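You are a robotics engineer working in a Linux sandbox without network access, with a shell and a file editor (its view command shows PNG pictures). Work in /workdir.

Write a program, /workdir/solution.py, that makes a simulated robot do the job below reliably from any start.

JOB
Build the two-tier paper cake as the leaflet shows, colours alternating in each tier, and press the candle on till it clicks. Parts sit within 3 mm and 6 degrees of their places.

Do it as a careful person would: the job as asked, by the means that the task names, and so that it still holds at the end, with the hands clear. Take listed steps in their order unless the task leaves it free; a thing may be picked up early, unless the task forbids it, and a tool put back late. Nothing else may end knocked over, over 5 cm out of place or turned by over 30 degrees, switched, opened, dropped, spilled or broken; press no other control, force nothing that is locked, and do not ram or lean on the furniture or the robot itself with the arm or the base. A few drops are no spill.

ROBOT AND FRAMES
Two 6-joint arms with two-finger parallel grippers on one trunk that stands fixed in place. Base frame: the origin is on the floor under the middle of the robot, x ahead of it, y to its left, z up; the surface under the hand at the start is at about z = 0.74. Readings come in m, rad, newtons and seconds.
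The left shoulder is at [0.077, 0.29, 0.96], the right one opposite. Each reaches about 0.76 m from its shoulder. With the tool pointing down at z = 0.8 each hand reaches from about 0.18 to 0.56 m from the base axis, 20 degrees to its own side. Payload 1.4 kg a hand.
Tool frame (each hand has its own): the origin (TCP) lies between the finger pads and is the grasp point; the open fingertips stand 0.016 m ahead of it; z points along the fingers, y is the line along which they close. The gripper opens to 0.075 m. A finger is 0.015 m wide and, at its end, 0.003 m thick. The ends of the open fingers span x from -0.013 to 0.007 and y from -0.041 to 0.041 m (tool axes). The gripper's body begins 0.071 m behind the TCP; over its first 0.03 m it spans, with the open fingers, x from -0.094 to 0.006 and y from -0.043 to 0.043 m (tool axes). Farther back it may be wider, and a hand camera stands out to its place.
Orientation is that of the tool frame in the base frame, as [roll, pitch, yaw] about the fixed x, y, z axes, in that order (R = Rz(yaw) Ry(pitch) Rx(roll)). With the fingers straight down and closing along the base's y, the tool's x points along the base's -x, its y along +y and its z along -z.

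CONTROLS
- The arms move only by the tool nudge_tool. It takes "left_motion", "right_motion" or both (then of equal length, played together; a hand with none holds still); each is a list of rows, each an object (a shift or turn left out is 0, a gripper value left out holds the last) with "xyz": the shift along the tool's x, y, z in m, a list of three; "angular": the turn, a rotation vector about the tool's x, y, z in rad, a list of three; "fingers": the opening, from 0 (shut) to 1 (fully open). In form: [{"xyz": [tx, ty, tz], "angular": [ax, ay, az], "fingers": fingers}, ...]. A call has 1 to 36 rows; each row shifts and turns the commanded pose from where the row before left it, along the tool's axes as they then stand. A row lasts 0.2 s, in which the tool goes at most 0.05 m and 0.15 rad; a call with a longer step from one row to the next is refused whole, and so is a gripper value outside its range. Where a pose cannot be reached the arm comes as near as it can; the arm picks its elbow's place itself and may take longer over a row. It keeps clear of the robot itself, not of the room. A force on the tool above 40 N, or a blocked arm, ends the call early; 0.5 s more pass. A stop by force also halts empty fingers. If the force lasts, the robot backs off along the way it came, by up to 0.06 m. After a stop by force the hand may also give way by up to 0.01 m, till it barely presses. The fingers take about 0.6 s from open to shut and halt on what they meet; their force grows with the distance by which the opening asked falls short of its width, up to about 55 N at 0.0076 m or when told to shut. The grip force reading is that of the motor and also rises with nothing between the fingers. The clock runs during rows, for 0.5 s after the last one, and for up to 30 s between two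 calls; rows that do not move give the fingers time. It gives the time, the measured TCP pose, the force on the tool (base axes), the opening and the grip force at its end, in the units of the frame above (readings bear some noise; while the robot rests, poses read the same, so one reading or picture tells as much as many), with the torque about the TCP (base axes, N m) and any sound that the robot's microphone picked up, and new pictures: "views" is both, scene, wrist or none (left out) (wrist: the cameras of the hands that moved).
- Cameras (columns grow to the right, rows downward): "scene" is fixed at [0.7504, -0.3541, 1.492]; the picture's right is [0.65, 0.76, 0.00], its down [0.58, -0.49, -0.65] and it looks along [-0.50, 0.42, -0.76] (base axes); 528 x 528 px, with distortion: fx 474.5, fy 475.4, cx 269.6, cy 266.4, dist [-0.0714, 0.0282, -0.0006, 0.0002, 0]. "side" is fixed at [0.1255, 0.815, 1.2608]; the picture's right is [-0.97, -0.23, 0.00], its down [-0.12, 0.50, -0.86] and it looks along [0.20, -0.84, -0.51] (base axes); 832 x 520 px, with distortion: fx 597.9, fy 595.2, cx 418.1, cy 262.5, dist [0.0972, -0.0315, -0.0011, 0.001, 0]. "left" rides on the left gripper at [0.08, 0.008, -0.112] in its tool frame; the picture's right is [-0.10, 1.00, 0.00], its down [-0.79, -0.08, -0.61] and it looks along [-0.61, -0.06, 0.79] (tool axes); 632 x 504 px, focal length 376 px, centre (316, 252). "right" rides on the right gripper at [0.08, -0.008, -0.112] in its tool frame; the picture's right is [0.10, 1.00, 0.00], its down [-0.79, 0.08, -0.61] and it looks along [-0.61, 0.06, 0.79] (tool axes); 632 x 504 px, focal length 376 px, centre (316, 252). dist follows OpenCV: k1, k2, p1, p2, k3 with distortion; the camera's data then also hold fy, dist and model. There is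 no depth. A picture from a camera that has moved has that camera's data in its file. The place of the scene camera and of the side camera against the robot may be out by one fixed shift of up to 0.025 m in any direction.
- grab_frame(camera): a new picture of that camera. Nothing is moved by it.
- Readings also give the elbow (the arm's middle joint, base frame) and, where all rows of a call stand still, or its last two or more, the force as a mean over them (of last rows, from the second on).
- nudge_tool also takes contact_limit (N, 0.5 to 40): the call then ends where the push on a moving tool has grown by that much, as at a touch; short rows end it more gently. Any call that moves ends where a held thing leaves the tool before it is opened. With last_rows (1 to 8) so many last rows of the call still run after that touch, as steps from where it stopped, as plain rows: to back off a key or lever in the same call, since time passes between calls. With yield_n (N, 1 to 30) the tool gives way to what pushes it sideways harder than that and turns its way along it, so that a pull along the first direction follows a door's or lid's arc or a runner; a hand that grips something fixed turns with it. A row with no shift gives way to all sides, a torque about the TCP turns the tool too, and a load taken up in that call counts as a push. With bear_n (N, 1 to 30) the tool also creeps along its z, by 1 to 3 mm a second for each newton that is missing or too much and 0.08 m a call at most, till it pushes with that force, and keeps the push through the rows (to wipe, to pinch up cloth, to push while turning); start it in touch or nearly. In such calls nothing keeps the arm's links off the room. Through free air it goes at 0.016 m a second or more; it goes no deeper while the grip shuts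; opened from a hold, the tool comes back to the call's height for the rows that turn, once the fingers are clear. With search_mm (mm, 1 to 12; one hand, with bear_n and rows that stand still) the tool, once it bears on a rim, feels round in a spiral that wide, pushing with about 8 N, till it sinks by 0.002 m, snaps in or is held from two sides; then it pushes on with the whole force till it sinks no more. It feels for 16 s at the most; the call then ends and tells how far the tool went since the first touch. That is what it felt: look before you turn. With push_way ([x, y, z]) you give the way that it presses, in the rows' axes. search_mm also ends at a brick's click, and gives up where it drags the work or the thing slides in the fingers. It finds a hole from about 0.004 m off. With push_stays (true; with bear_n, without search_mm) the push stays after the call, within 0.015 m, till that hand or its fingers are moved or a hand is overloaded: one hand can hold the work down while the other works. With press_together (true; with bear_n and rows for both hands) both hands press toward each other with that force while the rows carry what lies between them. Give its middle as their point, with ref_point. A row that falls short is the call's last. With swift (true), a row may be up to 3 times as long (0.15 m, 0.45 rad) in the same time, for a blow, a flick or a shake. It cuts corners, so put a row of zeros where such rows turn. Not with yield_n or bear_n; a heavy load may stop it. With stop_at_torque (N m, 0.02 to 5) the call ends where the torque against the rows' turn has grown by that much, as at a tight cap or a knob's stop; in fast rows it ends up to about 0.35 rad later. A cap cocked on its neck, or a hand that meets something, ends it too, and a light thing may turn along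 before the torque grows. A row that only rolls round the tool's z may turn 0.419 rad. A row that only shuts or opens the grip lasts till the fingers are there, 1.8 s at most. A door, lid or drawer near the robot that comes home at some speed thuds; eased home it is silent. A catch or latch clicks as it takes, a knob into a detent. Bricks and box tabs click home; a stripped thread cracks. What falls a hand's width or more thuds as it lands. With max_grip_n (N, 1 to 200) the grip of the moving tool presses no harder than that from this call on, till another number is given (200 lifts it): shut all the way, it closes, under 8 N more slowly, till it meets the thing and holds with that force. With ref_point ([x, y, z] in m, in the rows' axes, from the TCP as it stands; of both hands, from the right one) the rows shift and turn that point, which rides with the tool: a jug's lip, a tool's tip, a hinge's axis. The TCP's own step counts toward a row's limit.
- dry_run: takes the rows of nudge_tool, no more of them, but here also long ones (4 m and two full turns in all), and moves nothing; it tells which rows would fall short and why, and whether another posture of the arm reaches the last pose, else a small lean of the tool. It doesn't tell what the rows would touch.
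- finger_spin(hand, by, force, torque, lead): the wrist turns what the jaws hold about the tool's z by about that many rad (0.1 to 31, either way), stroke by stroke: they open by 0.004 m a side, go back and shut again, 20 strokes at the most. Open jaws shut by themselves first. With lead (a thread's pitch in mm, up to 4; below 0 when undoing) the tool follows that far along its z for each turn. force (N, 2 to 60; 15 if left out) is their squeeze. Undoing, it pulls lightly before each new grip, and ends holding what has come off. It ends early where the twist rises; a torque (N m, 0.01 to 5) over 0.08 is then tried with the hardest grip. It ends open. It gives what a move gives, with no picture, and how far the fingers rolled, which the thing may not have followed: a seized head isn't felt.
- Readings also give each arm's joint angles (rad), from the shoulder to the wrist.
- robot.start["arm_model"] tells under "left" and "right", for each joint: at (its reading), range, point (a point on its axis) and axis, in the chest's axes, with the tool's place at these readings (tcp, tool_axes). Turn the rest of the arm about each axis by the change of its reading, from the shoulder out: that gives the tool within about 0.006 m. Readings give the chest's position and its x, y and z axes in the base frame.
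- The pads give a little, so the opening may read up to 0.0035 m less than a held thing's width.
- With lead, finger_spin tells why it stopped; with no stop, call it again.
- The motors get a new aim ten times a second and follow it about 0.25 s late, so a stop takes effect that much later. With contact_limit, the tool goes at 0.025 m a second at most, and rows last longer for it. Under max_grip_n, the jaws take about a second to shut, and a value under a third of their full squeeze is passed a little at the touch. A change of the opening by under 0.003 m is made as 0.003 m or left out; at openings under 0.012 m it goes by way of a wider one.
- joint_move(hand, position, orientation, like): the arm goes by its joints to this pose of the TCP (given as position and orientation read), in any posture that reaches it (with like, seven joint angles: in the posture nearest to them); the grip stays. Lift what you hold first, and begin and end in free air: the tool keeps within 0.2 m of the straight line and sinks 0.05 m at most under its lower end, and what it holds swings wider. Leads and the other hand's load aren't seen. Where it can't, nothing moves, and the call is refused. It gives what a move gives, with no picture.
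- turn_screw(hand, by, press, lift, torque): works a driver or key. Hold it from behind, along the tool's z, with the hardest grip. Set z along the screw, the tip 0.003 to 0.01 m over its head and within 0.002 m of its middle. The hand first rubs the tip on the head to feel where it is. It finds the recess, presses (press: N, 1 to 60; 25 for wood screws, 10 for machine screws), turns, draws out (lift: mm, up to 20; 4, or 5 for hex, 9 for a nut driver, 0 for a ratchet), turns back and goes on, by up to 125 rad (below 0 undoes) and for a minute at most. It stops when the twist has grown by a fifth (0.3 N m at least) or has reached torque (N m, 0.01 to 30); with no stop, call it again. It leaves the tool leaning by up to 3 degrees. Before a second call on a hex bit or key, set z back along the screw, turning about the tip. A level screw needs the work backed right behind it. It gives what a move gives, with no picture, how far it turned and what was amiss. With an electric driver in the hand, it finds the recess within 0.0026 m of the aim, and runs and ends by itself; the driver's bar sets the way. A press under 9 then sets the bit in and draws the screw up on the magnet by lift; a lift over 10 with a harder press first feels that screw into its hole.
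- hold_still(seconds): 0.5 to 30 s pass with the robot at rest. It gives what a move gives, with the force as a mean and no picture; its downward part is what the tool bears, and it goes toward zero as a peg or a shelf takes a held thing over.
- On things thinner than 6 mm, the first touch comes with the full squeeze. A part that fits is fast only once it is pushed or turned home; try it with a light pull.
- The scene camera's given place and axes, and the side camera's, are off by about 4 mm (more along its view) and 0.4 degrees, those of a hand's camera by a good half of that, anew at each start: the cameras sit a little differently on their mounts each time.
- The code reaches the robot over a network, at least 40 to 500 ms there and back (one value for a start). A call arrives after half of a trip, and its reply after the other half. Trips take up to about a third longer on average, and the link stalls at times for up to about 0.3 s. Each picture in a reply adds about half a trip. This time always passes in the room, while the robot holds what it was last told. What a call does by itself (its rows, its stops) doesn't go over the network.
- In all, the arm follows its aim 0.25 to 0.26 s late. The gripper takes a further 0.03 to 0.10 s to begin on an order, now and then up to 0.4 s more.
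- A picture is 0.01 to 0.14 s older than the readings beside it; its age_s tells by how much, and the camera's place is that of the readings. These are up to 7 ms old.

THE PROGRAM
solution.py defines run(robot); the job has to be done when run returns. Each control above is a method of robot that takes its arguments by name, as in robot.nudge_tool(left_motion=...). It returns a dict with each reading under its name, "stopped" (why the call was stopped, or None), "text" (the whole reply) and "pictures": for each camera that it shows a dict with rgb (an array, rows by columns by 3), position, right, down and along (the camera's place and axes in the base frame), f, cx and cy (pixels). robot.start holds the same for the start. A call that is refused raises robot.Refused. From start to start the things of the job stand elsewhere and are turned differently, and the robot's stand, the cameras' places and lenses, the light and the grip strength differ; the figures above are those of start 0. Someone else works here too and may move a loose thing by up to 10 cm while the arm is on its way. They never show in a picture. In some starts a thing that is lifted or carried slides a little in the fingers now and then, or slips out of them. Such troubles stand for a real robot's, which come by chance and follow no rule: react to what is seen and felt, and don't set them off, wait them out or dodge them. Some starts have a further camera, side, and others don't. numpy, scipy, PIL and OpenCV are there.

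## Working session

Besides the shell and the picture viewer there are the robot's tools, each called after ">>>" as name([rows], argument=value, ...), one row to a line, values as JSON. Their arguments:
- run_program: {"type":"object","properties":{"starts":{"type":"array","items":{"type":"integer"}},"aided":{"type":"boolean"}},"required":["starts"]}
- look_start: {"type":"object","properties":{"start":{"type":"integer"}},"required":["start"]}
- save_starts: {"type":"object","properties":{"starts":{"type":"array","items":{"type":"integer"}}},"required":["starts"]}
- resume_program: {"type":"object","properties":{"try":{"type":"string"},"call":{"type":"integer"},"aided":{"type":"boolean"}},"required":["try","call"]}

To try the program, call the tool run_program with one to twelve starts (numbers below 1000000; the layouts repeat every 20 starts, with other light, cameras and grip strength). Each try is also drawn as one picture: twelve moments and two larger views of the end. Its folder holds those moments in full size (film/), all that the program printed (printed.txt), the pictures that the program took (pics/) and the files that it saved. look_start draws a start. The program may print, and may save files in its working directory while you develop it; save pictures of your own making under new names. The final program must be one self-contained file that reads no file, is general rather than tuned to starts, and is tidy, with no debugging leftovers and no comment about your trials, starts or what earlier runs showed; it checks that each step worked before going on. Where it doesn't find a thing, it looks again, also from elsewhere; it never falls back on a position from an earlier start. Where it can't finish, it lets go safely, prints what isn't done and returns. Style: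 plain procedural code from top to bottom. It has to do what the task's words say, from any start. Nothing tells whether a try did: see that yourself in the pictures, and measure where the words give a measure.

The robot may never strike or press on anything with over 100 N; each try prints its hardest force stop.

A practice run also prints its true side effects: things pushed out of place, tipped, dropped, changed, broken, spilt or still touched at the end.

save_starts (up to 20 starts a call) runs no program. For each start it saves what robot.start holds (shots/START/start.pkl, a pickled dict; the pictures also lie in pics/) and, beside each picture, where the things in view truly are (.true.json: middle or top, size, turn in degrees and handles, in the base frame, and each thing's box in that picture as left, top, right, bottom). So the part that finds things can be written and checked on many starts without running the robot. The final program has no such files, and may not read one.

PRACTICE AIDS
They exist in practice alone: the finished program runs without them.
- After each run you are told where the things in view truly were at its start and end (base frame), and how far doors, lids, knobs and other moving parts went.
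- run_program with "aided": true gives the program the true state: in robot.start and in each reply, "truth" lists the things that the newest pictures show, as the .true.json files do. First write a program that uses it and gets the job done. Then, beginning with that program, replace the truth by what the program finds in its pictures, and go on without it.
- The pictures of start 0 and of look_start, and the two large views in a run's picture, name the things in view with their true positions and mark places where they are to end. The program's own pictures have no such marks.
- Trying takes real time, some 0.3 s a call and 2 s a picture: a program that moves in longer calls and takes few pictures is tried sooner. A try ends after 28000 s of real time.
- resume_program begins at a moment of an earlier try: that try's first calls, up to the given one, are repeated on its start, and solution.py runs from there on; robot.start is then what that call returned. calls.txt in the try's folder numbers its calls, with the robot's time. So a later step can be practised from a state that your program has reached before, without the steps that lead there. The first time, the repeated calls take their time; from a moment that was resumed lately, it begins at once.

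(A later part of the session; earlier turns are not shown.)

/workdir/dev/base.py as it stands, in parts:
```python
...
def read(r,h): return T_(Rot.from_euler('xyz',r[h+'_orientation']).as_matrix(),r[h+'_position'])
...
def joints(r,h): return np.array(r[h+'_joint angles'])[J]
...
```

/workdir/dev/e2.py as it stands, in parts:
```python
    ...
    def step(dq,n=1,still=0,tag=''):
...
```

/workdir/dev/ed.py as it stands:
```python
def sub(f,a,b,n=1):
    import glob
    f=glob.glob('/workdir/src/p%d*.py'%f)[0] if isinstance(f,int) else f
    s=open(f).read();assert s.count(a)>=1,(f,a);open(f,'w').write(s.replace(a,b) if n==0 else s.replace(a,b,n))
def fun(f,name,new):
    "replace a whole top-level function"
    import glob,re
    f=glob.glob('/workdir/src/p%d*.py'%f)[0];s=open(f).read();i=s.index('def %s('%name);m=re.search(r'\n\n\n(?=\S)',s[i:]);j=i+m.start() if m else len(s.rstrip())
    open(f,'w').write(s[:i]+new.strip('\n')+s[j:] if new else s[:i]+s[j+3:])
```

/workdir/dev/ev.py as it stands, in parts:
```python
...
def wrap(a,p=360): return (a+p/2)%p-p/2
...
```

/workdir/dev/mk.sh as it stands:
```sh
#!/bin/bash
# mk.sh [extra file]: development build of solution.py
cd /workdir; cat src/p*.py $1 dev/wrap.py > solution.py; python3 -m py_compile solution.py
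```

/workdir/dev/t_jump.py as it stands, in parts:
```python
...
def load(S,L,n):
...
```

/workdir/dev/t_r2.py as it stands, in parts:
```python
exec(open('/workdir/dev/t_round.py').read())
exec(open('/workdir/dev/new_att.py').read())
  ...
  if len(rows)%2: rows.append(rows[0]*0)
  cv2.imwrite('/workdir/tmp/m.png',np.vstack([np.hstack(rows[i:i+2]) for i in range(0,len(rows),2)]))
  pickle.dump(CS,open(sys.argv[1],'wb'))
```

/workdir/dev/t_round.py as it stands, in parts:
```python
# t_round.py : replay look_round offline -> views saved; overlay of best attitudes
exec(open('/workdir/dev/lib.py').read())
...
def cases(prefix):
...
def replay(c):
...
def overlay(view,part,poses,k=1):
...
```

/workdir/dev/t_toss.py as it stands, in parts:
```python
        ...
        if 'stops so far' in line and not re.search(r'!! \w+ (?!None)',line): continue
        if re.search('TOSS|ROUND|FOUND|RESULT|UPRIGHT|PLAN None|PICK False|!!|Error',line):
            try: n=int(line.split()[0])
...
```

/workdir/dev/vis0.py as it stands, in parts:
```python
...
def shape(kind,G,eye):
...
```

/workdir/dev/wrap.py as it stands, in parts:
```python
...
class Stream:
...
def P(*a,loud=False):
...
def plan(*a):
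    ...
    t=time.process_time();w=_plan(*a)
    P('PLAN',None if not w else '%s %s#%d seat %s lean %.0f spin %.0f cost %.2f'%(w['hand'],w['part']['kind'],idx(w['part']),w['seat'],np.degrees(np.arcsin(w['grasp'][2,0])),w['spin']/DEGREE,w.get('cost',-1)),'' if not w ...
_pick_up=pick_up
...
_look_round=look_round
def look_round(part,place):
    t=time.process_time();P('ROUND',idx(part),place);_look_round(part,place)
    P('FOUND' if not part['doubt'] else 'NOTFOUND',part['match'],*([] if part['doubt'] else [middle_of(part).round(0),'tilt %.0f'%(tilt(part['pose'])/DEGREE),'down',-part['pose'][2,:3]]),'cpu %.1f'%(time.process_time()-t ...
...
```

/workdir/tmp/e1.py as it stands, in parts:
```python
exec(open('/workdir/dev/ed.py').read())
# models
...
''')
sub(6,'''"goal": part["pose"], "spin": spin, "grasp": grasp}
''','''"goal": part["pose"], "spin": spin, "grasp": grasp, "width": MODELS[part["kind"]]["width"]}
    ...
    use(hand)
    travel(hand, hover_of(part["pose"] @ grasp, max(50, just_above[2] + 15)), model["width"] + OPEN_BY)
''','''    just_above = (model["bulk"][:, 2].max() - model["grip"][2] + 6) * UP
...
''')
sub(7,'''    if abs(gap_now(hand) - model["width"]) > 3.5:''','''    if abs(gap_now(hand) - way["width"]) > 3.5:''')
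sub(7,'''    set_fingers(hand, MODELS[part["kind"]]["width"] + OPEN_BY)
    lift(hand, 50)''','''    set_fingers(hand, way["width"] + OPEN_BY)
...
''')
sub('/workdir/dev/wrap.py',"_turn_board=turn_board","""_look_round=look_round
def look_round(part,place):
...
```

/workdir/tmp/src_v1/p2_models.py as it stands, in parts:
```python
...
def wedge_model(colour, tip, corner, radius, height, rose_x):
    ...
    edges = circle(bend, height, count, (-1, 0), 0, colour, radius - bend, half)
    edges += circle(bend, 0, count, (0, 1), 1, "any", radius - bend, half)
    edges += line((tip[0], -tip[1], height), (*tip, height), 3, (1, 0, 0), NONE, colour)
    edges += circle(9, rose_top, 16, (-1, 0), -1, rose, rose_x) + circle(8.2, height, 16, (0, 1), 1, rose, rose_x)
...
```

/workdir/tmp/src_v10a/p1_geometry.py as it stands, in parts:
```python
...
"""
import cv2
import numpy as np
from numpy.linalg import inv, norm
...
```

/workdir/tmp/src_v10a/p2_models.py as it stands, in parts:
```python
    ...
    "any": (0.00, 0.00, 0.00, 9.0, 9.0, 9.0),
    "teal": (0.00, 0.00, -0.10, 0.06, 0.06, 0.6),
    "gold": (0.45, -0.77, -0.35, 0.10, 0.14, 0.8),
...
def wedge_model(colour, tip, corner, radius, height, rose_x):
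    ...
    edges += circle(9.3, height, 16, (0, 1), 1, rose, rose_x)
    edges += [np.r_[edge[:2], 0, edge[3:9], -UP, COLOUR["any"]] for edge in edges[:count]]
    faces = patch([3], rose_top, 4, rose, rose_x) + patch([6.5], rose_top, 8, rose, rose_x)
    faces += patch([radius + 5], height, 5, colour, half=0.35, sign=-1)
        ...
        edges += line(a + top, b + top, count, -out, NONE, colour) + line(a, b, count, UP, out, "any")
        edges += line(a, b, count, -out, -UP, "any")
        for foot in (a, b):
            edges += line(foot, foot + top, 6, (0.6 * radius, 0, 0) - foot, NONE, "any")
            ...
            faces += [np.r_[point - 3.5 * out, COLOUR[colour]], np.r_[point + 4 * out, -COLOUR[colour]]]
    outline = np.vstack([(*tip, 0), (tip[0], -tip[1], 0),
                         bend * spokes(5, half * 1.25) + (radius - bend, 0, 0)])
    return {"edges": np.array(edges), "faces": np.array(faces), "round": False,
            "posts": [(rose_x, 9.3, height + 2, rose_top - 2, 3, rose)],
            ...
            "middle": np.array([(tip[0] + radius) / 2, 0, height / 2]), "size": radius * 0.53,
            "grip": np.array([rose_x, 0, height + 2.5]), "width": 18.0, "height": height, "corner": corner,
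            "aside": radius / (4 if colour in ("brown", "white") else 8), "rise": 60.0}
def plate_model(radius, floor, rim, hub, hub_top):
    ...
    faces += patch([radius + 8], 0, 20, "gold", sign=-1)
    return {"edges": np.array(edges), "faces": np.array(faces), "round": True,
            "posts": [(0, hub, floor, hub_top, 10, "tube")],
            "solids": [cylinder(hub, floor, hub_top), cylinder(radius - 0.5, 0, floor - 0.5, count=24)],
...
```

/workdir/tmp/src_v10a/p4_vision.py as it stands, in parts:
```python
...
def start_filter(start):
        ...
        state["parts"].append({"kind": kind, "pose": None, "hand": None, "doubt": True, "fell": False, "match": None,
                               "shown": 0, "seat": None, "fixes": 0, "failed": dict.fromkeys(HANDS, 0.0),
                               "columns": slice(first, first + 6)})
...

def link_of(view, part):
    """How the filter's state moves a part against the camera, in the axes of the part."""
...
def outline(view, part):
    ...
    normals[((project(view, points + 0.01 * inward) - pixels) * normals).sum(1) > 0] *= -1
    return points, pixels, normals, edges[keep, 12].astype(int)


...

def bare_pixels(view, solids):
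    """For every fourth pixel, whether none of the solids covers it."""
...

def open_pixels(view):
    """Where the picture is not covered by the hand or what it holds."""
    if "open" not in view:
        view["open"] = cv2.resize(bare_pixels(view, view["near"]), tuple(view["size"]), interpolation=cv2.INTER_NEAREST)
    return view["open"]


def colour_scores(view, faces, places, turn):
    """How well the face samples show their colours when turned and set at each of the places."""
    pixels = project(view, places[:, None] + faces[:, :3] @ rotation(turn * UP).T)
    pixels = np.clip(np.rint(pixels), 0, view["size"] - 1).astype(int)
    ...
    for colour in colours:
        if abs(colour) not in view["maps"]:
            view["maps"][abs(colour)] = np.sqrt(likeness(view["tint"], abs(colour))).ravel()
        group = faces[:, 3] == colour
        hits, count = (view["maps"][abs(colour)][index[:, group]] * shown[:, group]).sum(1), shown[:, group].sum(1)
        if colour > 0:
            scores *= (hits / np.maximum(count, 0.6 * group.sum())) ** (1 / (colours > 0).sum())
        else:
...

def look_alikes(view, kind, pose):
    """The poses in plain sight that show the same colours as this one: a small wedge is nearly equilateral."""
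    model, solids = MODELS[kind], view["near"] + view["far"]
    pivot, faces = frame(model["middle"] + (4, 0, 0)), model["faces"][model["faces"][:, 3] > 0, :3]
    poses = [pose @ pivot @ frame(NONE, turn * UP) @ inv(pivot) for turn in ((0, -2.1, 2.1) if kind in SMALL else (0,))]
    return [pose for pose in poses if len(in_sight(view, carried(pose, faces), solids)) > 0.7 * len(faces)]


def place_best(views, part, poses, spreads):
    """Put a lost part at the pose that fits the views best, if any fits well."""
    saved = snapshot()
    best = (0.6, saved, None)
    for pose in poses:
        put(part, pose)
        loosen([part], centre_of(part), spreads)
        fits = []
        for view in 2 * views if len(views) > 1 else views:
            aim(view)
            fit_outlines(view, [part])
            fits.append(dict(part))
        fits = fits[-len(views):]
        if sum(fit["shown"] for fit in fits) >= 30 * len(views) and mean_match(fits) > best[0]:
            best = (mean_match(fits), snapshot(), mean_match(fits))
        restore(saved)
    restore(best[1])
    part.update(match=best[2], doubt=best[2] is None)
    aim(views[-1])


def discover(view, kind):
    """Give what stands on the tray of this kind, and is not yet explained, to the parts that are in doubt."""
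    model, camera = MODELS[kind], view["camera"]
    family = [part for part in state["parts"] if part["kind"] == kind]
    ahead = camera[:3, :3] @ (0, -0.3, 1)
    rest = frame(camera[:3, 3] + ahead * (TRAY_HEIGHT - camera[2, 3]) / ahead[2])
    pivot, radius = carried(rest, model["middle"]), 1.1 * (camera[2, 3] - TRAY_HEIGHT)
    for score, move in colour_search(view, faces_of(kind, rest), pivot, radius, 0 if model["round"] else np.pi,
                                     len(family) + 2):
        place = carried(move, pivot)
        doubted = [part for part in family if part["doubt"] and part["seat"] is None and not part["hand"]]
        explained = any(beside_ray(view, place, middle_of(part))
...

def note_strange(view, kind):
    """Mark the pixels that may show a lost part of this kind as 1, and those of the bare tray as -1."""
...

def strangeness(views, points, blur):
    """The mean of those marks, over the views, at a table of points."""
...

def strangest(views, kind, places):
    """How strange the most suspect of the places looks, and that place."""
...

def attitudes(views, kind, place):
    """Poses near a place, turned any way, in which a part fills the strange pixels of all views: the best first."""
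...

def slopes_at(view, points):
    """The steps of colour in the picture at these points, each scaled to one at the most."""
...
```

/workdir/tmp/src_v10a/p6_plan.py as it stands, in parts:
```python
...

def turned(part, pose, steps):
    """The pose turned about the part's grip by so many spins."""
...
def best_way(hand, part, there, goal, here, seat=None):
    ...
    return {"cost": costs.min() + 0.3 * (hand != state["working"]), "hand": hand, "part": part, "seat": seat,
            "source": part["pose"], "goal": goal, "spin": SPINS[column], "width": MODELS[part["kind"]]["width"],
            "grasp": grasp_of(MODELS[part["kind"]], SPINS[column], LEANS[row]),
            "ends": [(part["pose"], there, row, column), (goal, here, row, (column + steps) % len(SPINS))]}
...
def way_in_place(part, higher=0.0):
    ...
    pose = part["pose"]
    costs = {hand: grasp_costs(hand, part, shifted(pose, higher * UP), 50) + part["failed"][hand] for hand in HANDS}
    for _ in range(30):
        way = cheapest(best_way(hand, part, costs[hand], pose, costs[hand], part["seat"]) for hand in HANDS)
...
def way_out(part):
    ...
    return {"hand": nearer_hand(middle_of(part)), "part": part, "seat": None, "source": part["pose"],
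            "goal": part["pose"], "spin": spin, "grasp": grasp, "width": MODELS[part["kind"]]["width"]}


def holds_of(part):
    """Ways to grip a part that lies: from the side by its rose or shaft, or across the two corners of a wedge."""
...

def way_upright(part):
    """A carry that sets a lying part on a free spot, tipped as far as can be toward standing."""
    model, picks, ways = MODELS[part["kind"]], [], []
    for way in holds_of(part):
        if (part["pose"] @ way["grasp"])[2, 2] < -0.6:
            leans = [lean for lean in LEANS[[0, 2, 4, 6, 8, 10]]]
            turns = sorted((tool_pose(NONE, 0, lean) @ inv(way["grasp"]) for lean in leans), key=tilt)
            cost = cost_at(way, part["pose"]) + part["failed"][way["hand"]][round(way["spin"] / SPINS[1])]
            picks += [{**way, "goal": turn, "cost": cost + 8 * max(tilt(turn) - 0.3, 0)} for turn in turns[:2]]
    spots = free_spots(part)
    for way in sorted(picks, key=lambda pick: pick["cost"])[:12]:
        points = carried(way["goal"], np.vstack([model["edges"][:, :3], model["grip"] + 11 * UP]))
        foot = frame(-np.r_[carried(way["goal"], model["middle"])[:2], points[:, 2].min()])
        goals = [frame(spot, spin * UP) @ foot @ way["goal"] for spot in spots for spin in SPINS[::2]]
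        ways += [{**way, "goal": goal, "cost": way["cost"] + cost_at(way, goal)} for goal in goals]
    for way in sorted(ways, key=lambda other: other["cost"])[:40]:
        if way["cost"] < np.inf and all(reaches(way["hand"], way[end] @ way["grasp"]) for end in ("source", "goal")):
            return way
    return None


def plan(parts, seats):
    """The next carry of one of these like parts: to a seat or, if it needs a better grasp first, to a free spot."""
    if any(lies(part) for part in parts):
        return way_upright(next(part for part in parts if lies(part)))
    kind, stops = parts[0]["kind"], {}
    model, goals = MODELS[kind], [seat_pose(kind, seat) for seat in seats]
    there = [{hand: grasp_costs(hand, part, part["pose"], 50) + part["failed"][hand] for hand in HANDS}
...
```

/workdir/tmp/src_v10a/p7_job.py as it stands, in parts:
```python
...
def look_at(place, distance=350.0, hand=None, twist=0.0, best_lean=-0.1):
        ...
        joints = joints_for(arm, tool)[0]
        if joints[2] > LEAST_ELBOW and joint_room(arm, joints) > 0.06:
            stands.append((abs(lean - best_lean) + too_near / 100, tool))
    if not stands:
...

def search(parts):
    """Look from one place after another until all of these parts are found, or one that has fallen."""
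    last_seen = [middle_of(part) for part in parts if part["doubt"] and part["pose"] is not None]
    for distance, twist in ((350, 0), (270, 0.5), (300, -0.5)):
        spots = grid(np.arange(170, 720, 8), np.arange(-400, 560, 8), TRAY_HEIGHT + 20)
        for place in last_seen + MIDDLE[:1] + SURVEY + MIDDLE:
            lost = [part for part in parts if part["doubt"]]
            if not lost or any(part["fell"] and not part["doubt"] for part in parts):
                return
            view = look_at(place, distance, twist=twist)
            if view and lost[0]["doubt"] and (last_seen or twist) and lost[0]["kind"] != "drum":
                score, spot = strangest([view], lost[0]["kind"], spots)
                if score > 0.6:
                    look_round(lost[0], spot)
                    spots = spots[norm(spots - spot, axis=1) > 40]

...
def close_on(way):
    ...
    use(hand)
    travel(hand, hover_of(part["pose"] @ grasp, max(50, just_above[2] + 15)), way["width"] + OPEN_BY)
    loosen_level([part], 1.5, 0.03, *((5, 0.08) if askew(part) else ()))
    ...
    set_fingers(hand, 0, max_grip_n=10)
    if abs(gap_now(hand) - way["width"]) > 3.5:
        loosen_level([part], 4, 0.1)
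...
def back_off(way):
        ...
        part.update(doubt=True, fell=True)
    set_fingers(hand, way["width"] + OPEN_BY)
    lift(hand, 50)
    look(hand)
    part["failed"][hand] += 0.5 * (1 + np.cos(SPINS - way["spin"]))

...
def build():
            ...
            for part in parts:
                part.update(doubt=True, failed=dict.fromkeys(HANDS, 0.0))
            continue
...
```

```bash
cd /workdir && cat > dev/edit1.py <<'EOF'
exec(open('/workdir/dev/ed.py').read())
# models
sub(2,'''    edges += [np.r_[edge[:2], 0, edge[3:9], -UP, COLOUR["any"]] for edge in edges[:count]]
''','''    edges += circle(bend, 0, count, (0, 1), 1, "any", radius - bend, half)
''')
sub(2,'''        edges += line(a, b, count, -out, -UP, "any")
''','')
sub(2,'''    outline = np.vstack([(*tip, 0), (tip[0], -tip[1], 0),''','''    skin = sum((patch([radius], z, 5, colour, half=0.3) for z in (4, height - 2)), [])
    skin += sum((patch([0.45 * radius, 0.9 * radius], z, 3, colour, half=0.35) for z in (0, height)), [])
    outline = np.vstack([(*tip, 0), (tip[0], -tip[1], 0),''')
sub(2,'''    return {"edges": np.array(edges), "faces": np.array(faces), "round": False,''','''    return {"edges": np.array(edges), "faces": np.array(faces), "skin": np.array(skin), "round": False,''')
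sub(2,''' "height": height, "corner": corner,''',''' "height": height,''')
sub(2,'''    return {"edges": np.array(edges), "faces": np.array(faces), "round": True,
            "posts": [(0, hub''','''    return {"edges": np.array(edges), "faces": np.array(faces), "skin": np.array(faces[:20]), "round": True,
            "posts": [(0, hub''')
sub(2,'''    return {"edges": np.array(edges), "faces": np.array(faces), "round": True,
            "posts": [(0, 7.4''','''    return {"edges": np.array(edges), "faces": np.array(faces), "skin": np.array(patch([7.4], 25, 8, "wax")),
            "round": True, "posts": [(0, 7.4''')
sub(2,'''    "teal": (0.00''','''    "paint": (0.00, 0.00, 0.00, 9.0, 9.0, 9.0),
    "teal": (0.00''')
# vision
for name in ('note_strange','strangeness','strangest','attitudes','bare_pixels','place_best','look_alikes'): fun(4,name,'')
fun(4,'open_pixels','''
def open_pixels(view):
    """Where the picture is not covered by the hand or what it holds."""
    if "open" not in view:
        points = far_points(view, 4)
        mask = np.zeros(points.shape[:2], np.float32)
        mask.flat[in_sight(view, points.reshape(-1, 3), view["near"])] = 1
        view["open"] = cv2.resize(mask, tuple(view["size"]), interpolation=cv2.INTER_NEAREST)
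    return view["open"]
''')
fun(4,'discover','''
def look_alikes(view, kind, pose):
    """The poses in plain sight that show the same colours as this one: a small wedge is nearly equilateral."""
    model, solids = MODELS[kind], view["near"] + view["far"]
    pivot, faces = frame(model["middle"] + (4, 0, 0)), model["faces"][model["faces"][:, 3] > 0, :3]
    poses = [pose @ pivot @ frame(NONE, turn * UP) @ inv(pivot) for turn in ((0, -2.1, 2.1) if kind in SMALL else (0,))]
    return [pose for pose in poses if len(in_sight(view, carried(pose, faces), solids)) > 0.7 * len(faces)]


def place_best(view, part, poses):
    """Put a lost part at the level pose that fits best, if any fits well: very well, if the part has fallen."""
    saved = snapshot()
    best = (0.72 if part["fell"] else 0.6, saved, None)
    for pose in poses:
        put(part, pose)
        loosen_level([part], 3, 0.1, *((6, 0.08) if "stub" in MODELS[part["kind"]] else ()))
        aim(view)
        fit_outlines(view, [part])
        if part["shown"] >= 30 and part["match"] > best[0]:
            best = (part["match"], snapshot(), part["match"])
        restore(saved)
    restore(best[1])
    part.update(match=best[2], doubt=best[2] is None)
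    aim(view)


def discover(view, kind):
    """Give what stands on the tray of this kind, and is not yet explained, to the parts that are in doubt."""
    model, camera = MODELS[kind], view["camera"]
    family = [part for part in state["parts"] if part["kind"] == kind]
    ahead = camera[:3, :3] @ (0, -0.3, 1)
    rest = frame(camera[:3, 3] + ahead * (TRAY_HEIGHT - camera[2, 3]) / ahead[2])
    pivot, radius = carried(rest, model["middle"]), 1.1 * (camera[2, 3] - TRAY_HEIGHT)
    for score, move in colour_search(view, faces_of(kind, rest), pivot, radius, 0 if model["round"] else np.pi,
                                     len(family) + 2):
        place = carried(move, pivot)
        doubted = [part for part in family if part["doubt"] and part["seat"] is None and not part["hand"]]
        explained = any(beside_ray(view, place, middle_of(part))
                        < (20 if part["match"] else 30 + 3 * unsure_of(view, part)[:2].max())
                        for part in family if not part["doubt"])
        if score > 0.4 and doubted and not explained:
            part = min(doubted, key=lambda other: 150 if other["pose"] is None else norm(middle_of(other) - place))
            place_best(view, part, look_alikes(view, kind, move @ rest))


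def sampled(view, image, points, blur):
    """A blurred image at a table of points, with nothing where the hand covers it."""
    image = cv2.GaussianBlur((image.T * open_pixels(view).T).T.astype(np.float32), (0, 0), blur)
    return cv2.remap(image, project(view, points).astype(np.float32), None, cv2.INTER_LINEAR)


def colour_map(view, colour):
    if colour not in view["maps"]:
        view["maps"][colour] = np.sqrt(likeness(view["tint"], int(colour)))
    return view["maps"][colour]


def knobs_of(kind):
    """The middles of a part's upright cylinders, which look alike from all sides, with their colours."""
    return [(np.array([x, 0, (low + high) / 2]), COLOUR[colour]) for x, _, low, high, _, colour in MODELS[kind]["posts"]]


def evidence(view, kind, poses, blur):
    """How well a part, at each of the poses, explains the edges and the colours in a view."""
    model, eyes = MODELS[kind], (inv(poses) @ view["camera"][:, 3])[:, :3]
    edges, skin, planes = model["edges"][::2], model["skin"], model["solids"][0]

    def placed(points):
        return points[:, :3] @ poses[:, :3, :3].transpose(0, 2, 1) + poses[:, None, :3, 3]

    def facing(points):
        return (eyes @ planes[:, :3].T > planes[:, 3]) @ (points[:, :3] @ planes[:, :3].T > planes[:, 3] - 1).T

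    # As complex numbers, the squares of the slopes tell which way edges run, whichever side is the brighter.
    grain = np.square(slopes_of(view)[..., :3] + 1j * slopes_of(view)[..., 3:]).sum(2)
    grain = sampled(view, np.dstack([grain.real, grain.imag]), placed(edges), blur) @ (1, 1j)
    along = (project(view, placed(edges[:, :3] + edges[:, 3:6])) - project(view, placed(edges))) @ (1, 1j)
    lines = -(grain / (abs(grain) + 0.5 / blur) * np.conj(along / abs(along)) ** 2).real
    colours = sampled(view, colour_map(view, skin[0, 3]), placed(skin), blur) - 0.3
    inside = placed(0.8 * edges[::2, :3] + 0.2 * model["middle"])
    score = (lines * facing(edges)).sum(1) / (facing(edges).sum(1) + 10) + 0.6 * (colours * facing(skin)).mean(1)
    for knob, colour in knobs_of(kind):
        score += 0.4 * sampled(view, colour_map(view, colour), placed(knob + 4 * spokes(4)), 3).mean(1)
    return score - sampled(view, colour_map(view, COLOUR["teal"]) > 0.3, inside, blur).mean(1)


def best_attitude(views, kind, place):
    """The pose near a place, turned any way about its rose or shaft, that explains the views best, and how well."""
    (knob, colour), span = knobs_of(kind)[0], np.arange(-90, 91, 4)
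    spots = np.stack(np.meshgrid(place[0] + span, place[1] + span, TRAY_HEIGHT + np.arange(8, 140, 4)), 3).reshape(-1, 3)
    odds = np.prod([0.1 + sampled(view, colour_map(view, colour), spots.reshape(len(span), -1, 3), 6).ravel()
                    for view in views], 0)
    taken = [carried(part["pose"], knob) for part in known_parts() if part["kind"] == kind and not part["doubt"]]

    def scores(poses, blur):
        poses = poses @ frame(-knob)
        sunk = TRAY_HEIGHT - poses[:, 2, 3] - (poses[:, 2, :3] @ MODELS[kind]["edges"][:, :3].T).min(1)
        return np.mean([evidence(view, kind, poses, blur) for view in views], 0) - np.maximum(sunk, 0) / 40

    seeds = []
    for count in (120, 60, 40, 40, 20, 20):
        for spot in taken:
            odds[norm(spots - spot, axis=1) < 18] = 0
        taken = [spots[odds.argmax()]]
        poses = np.array([frame(taken[0], turn) for turn in Rotation.random(3000, 0).as_matrix()])
        seeds += list(poses[np.argsort(-scores(poses, 8))[:count]])
    poses, steps = np.array(seeds), np.vstack([np.zeros(6), np.eye(6), -np.eye(6)]) * np.repeat((1, 0.035), 3)
    for size in np.geomspace(5, 0.5, 24):
        trials = (poses[:, None] @ [frame(*step.reshape(2, 3)) for step in size * steps]).reshape(-1, 4, 4)
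        fits = scores(trials, 1.5 + size)
        best = fits.reshape(len(poses), -1).argmax(1) + len(steps) * np.arange(len(poses))
        poses = trials[best[np.argsort(-fits[best])[:int(0.9 * len(best))]]]
    return poses[0] @ frame(-knob), fits.max()
''')
fun(4,'slopes_at','''
def slopes_of(view):
    """The steps of colour across and down the picture, each scaled to one at the most."""
    if "slopes" not in view:
        slopes = np.dstack([cv2.Sobel(view["lab"], cv2.CV_32F, *way) for way in ((1, 0), (0, 1))])
        view["slopes"] = slopes / np.sqrt(np.square(slopes).sum(2, keepdims=True) + 15 ** 2)
    return view["slopes"]


def slopes_at(view, points):
    pixels = project(view, points).astype(np.float32)
    return np.dstack([cv2.remap(half, pixels, None, cv2.INTER_LINEAR) for half in np.dsplit(slopes_of(view), 2)])
''')
sub(4,'''        if abs(colour) not in view["maps"]:
            view["maps"][abs(colour)] = np.sqrt(likeness(view["tint"], abs(colour))).ravel()
        group = faces[:, 3] == colour
        hits, count = (view["maps"][abs(colour)][index[:, group]] * shown[:, group]).sum(1), shown[:, group].sum(1)
''','''        group = faces[:, 3] == colour
        hits = (colour_map(view, abs(colour)).ravel()[index[:, group]] * shown[:, group]).sum(1)
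        count = shown[:, group].sum(1)
''')
s=open('/workdir/src/p4_vision.py').read()
i=s.index('def colour_map');j=s.index('def knobs_of');cm=s[i:j];s=s[:i]+s[j:]
s=s.replace('def link_of(',cm+'def link_of(',1);open('/workdir/src/p4_vision.py','w').write(s)
EOF
python3 dev/edit1.py && cat > dev/t_r1.py <<'EOF'
exec(open('/workdir/dev/t_round.py').read())
rows=[]
for c in pickle.load(open(sys.argv[1],'rb')):
    views=replay(c);part=state['parts'][c['part']];t=time.time();kind=part['kind']
    A,f=best_attitude(views,kind,np.array(c['truth']['centre'])*1e3+(20,-20,0))
    print(c['run'],kind,'truth tilt',c['truth']['tilt'],'yaw',c['truth']['yaw'],'found',int(tilt(A)/DEGREE),int(heading(A)/DEGREE),'score %.2f'%f,'%.0f s'%(time.time()-t),
          '' if 'pose' not in c else 'off %.0f deg, true score %.2f'%(turn_between(kind,A,c['pose'])/DEGREE,np.mean([evidence(v,kind,c['pose'][None],2) for v in views])))
    row=[]
    for v in views:
        im=overlay(v,part,[A]);place=np.array(c['truth']['centre'])*1e3
        u=np.clip(project(v,place).astype(int),120,v['size']-120);crop=lambda a:a[u[1]-120:u[1]+120,u[0]-120:u[0]+120]
        row+=[crop(im)]
    while len(row)<4: row.append(row[0]*0)
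    rows.append(np.hstack(row[:4]))
if len(rows)%2: rows.append(rows[0]*0)
cv2.imwrite('/workdir/tmp/m.png',np.vstack([np.hstack(rows[i:i+2]) for i in range(0,len(rows),2)]))
EOF
OMP_NUM_THREADS=1 python3 dev/t_r1.py tmp/cases.pkl
```

```text
039_start330 pink truth tilt 90 yaw -29.0 found 6 0 score 0.44 8 s off 83 deg, true score 0.46
039_start331 white truth tilt 70 yaw 92.0 found 64 88 score 0.66 6 s off 4 deg, true score 0.66
039_start332 white truth tilt 37 yaw 88.0 found 36 89 score 0.88 6 s off 3 deg, true score 0.82
039_start332 brown truth tilt 18 yaw -160.0 found 16 -157 score 0.78 5 s off 2 deg, true score 0.80
039_start333 white truth tilt 90 yaw 67.0 found 89 37 score 0.75 6 s off 1 deg, true score 0.76
039_start333 brown truth tilt 44 yaw 176.0 found 43 178 score 0.77 7 s off 0 deg, true score 0.76
```

```bash
cd /workdir && cat > dev/edit1.py <<'EOF'
exec(open('/workdir/dev/ed.py').read())
sub(2,'''    edges += circle(bend, 0, count, (0, 1), 1, "any", radius - bend, half)
''','''    edges += [np.r_[edge[:2], 0, edge[3:9], -UP, COLOUR["any"]] for edge in edges[:count]]
''')
sub(4,'''    return points, pixels, normals, edges[keep, 12].astype(int)
''','''    if "columns" in part and lies(part):
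        edges[:, 12] = COLOUR["paint"]
    return points, pixels, normals, edges[keep, 12].astype(int)
''')
sub(4,'''"failed": dict.fromkeys(HANDS, 0.0),''','''"failed": [],''')
# planning
fun(6,'holds_of','')
fun(6,'cost_at','')
fun(6,'way_upright','''
def way_upright(part):
    """A carry that takes a lying part from the side and sets it on a free spot, tipped as little as may be."""
    model, picks, ways = MODELS[part["kind"]], [], []
    points, grip = gripper_points(model["width"] + OPEN_BY), {"grip": np.maximum(model["grip"], 28 * UP)}
    cylinders = {hand: obstacles(hand, part) for hand in HANDS}

    def cost_at(hand, tool):
        return tool_cost(state[hand], tool, 50, points, cylinders[hand]) if tool[2, 2] < -0.6 else np.inf

    for hand, spin, lean in product(HANDS, SPINS, DEGREE * np.arange(-40, 81, 10)):
        grasp = grasp_of(grip, spin, lean)
        cost = cost_at(hand, part["pose"] @ grasp) + handicaps(hand, part, spin)
        picks += [(cost + 6 * max(lean - upright - 0.25, 0), hand, spin, grasp, tool_pose(NONE, 0, upright) @ inv(grasp))
                  for upright in LEANS if cost < np.inf and 0 <= lean - upright < 0.62]
    spots = free_spots(part)
    for cost, hand, spin, grasp, tipped in sorted(picks, key=lambda pick: pick[0])[:40]:
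        foot = np.r_[carried(tipped, model["middle"])[:2], carried(tipped, model["edges"][:, :3])[:, 2].min()]
        for spot, turn in product(spots, SPINS[::2]):
            goal = frame(spot + model.get("stub", 0) * UP, turn * UP) @ shifted(tipped, -foot)
            ways.append({"cost": cost + cost_at(hand, goal @ grasp), "hand": hand, "part": part, "seat": None,
                         "source": part["pose"], "goal": goal, "spin": spin, "grasp": grasp})
    for way in sorted(ways, key=lambda other: other["cost"])[:40]:
        if way["cost"] < np.inf and all(reaches(way["hand"], way[end] @ way["grasp"]) for end in ("source", "goal")):
            return way
    return None
''')
sub(6,'''def turned(part, pose, steps):''','''def handicaps(hand, part, spins=SPINS):
    """What it adds to the cost of grasps that like ones have failed."""
    return sum(0.5 * (1 + np.cos(spins - way["spin"])) for way in part["failed"] if way["hand"] == hand)


def turned(part, pose, steps):''')
sub(6,'''grasp_costs(hand, part, shifted(pose, higher * UP), 50) + part["failed"][hand] for''','''grasp_costs(hand, part, shifted(pose, higher * UP), 50) + handicaps(hand, part) for''')
sub(6,'''+ part["failed"][hand] for hand in HANDS}
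             for part''','''+ handicaps(hand, part) for hand in HANDS}
             for part''')
sub(6,''' "width": MODELS[part["kind"]]["width"],
''','''
''')
sub(6,''', "grasp": grasp, "width": MODELS[part["kind"]]["width"]}''',''', "grasp": grasp}''')
sub(1,'''import cv2
''','''from itertools import product

import cv2
''')
sub(7,'''    part["failed"][hand] += 0.5 * (1 + np.cos(SPINS - way["spin"]))''','''    part["failed"].append({"hand": hand, "spin": way["spin"]})''')
sub(7,'''failed=dict.fromkeys(HANDS, 0.0))''','''failed=[])''')
sub(7,'''just_above[2] + 15)), way["width"] + OPEN_BY)''','''just_above[2] + 15)), model["width"] + OPEN_BY)''')
sub(7,'''abs(gap_now(hand) - way["width"])''','''abs(gap_now(hand) - model["width"])''')
sub(7,'''set_fingers(hand, way["width"] + OPEN_BY)''','''set_fingers(hand, MODELS[part["kind"]]["width"] + OPEN_BY)''')
fun(7,'grid','')
fun(7,'look_round','''
def look_round(part):
    """See the place where a part was lost from several sides, and try whether it lies there in any attitude."""
    place, views = middle_of(part), []
    for twist, lean in VIEWS_OF_FALLEN:
        view = look_at(place, 270, twist=twist, best_lean=lean)
        if not part["doubt"]:
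            return
        views += [view] * (view is not None)
    if len(views) > 1:
        pose, score = best_attitude(views, part["kind"], place)
        if score > 0.42:
            put(part, pose)
            loosen([part], centre_of(part), (2, 2, 2, 0.04, 0.04, 0.04))
            part.update(doubt=False, fell=True)
''')
fun(7,'search','''
def search(parts):
    """Look from one place after another until all of these parts are found, or one that has fallen."""
    known = [part for part in parts if part["pose"] is not None]
    for distance, twist in ((350, 0), (290, 0.5), (320, -0.5)):
        for part in known:
            if part["doubt"] and not any(other["fell"] and not other["doubt"] for other in parts):
                look_at(middle_of(part), distance, twist=twist)
                if part["doubt"] and (part["fell"] or twist) and part["kind"] != "drum":
                    look_round(part)
        for place in MIDDLE[:1] + SURVEY + MIDDLE:
            if not any(part["doubt"] for part in parts) or any(part["fell"] and not part["doubt"] for part in parts):
                return
            look_at(place, distance, twist=twist)
''')
sub(7,'''        if joints[2] > LEAST_ELBOW and joint_room(arm, joints) > 0.06:
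            stands''','''        clear = distance > 320 or toward_leaflet(carried(tool, gripper_points(FULL_GAP))) < 10
        if clear and joints[2] > LEAST_ELBOW and joint_room(arm, joints) > 0.06:
            stands''')
sub('/workdir/dev/wrap.py','''def look_round(part,place):
    t=time.process_time();P('ROUND',idx(part),place);_look_round(part,place)''','''_best_attitude=best_attitude
def best_attitude(*a):
    r=_best_attitude(*a);P('ATTITUDE score %.2f'%r[1]);return r
def look_round(part):
    t=time.process_time();P('ROUND',idx(part),middle_of(part));_look_round(part)''')
sub('/workdir/dev/wrap.py',"""'UPRIGHT width %.0f tool %.0f -> %.0f part %.0f -> %.0f at %s'%(w['width'],""","""'UPRIGHT tool %.0f -> %.0f part %.0f -> %.0f at %s'%(""")
sub('/workdir/dev/t_toss.py',"'TOSS|ROUND","'TOSS|ATTIT|ROUND")
EOF
python3 dev/edit1.py; grep -n "width\"\]" src/*.py | cut -c1-150; cat > dev/x_toss.py <<'EOF'


# dev only: tip a held part over and drop it, to practise the recovery
TOSS={}
TOSS_KINDS=['pink','brown','pink','brown','yellow','white','candle']
def rng_():
    if 'rng' not in TOSS: TOSS['rng']=np.random.default_rng(int(state['robot'].start['pictures']['left']['rgb'].sum()))
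    return TOSS['rng']
def toss(way):
    hand,part,rng=way['hand'],way['part'],rng_();arm=state[hand];model=MODELS[part['kind']]
    pts=np.vstack([gripper_points(40),carried(part['pose'],model['edges'][:,:3])]);cyl=obstacles(hand)
    want=rng.choice([70,85]);spots=free_spots(part)
    for i in range(9000):
        p=np.r_[rng.uniform(280,620),rng.uniform(-280,440),rng.uniform(790,830+i/60)]
        if cv2.pointPolygonTest(state['tray'],tuple(p[:2]),True)<25 or norm((p-middle_of(only('drum')))[:2])<120: continue
        tool=tool_pose(p,rng.uniform(-3.1,3.1),rng.uniform(-1.25,1.25))
        if abs(tilt(tool@part['pose'])/DEGREE-want)>10+i/200: continue
        if i<6000 and clearance(np.r_[carried(tool@part['pose'],model['middle'])[:2],750][None],cyl[1:])<35-i/200: continue
        if tool_cost(arm,tool,30,pts,cyl)==np.inf or not reaches(hand,tool): continue
        break
    else:
        P('NO TOSS',loud=True);set_down(hand,way['source']);return
    travel(hand,tool)
    P('TOSS',part['kind'],idx(part),middle_of(part).round(0),'tilt %.0f'%(tilt(pose_of(part))/DEGREE))
    set_fingers(hand,50)
    back_off(way)
def build():
    link_arms();recentre();search(state['parts']);state['phase']=0
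    for kind in rng_().permutation(TOSS_KINDS)[:4]:
        kind=str(kind);parts=[p for p in state['parts'] if p['kind']==kind and not p['doubt'] and not lies(p)]
        if not parts: continue
        part=parts[rng_().integers(len(parts))];way=way_in_place(part)
        try:
            if way is None: continue
            if not pick_up(way): back_off(way);continue
            toss(way)
        except RuntimeError: back_off(way)
        for i in range(4):
            search([part])
            if part['doubt']: break
            if not lies(part): break
            way=plan([part],[0])
            if way is None: break
            carry(way)
        P('RESULT',kind,'doubt' if part['doubt'] else 'tilt %.0f'%(tilt(part['pose'])/DEGREE),'carries',i,loud=True)
        if part['doubt']: break
    for p in state['parts'][1:]: p['seat']=None
    return 'test'
EOF
bash dev/mk.sh dev/x_toss.py; python3 -c "
exec(open('/workdir/dev/lib.py').read())
exec(open('/workdir/dev/t_round.py').read().split('if __name__')[0].split('\n',2)[2])
def reaches(*a): return True
for c in pickle.load(open('tmp/cases.pkl','rb')):
    v=replay(c);p=state['parts'][c['part']];put(p,c['pose']);p.update(doubt=False,failed=[]);t=time.time();w=way_upright(p)
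    print(c['run'],p['kind'],int(tilt(p['pose'])/DEGREE),None if w is None else (w['hand'],round(w['cost'],1),180-tilt(w['source']@w['grasp'])//DEGREE,180-tilt(w['goal']@w['grasp'])//DEGREE,tilt(w['goal'])//DEGREE,w['goal'][:3,3]),len(free_spots(p)),'%.0f s'%(time.time()-t))
"
```

```text
src/p5_motion.py:58:        if held and gap_now(hand) < 0.6 * MODELS[held["kind"]]["width"]:
src/p6_plan.py:51:    points, cylinders = gripper_points(model["width"] + OPEN_BY), obstacles(hand, part)
src/p6_plan.py:134:    points, cylinders = gripper_points(MODELS[part["kind"]]["width"] + OPEN_BY), obstacles(hand)
src/p6_plan.py:176:    points, grip = gripper_points(model["width"] + OPEN_BY), {"grip": np.maximum(model["grip"], 28 * UP)}
src/p7_job.py:226:    travel(hand, hover_of(part["pose"] @ grasp, max(50, just_above[2] + 15)), model["width"] + OPEN_BY)
src/p7_job.py:242:    if abs(gap_now(hand) - model["width"]) > 3.5:
src/p7_job.py:270:    set_fingers(hand, MODELS[part["kind"]]["width"] + OPEN_BY)
039_start330 pink 89 ('left', np.float64(2.6), np.float64(31.0), np.float64(46.0), np.float64(14.0), array([432.6 ,  25.84, 747.82])) 3 2 s
039_start331 white 68 ('left', np.float64(8.2), np.float64(16.0), np.float64(46.0), np.float64(34.0), array([348.48, -94.69, 737.54])) 3 0 s
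039_start332 white 36 ('left', np.float64(0.3), np.float64(17.0), np.float64(9.0), np.float64(10.0), array([329.38, 109.31, 742.94])) 3 2 s
039_start332 brown 17 ('right', np.float64(0.4), np.float64(18.0), np.float64(1.0), np.float64(0.0), array([305.7 ,  32.09, 745.  ])) 2 1 s
039_start333 white 90 ('right', np.float64(5.4), np.float64(30.0), np.float64(46.0), np.float64(34.0), array([402.96, 189.61, 740.51])) 3 0 s
039_start333 brown 43 ('left', np.float64(0.7), np.float64(14.0), np.float64(26.0), np.float64(13.0), array([568.54, 155.63, 743.61])) 2 1 s
```

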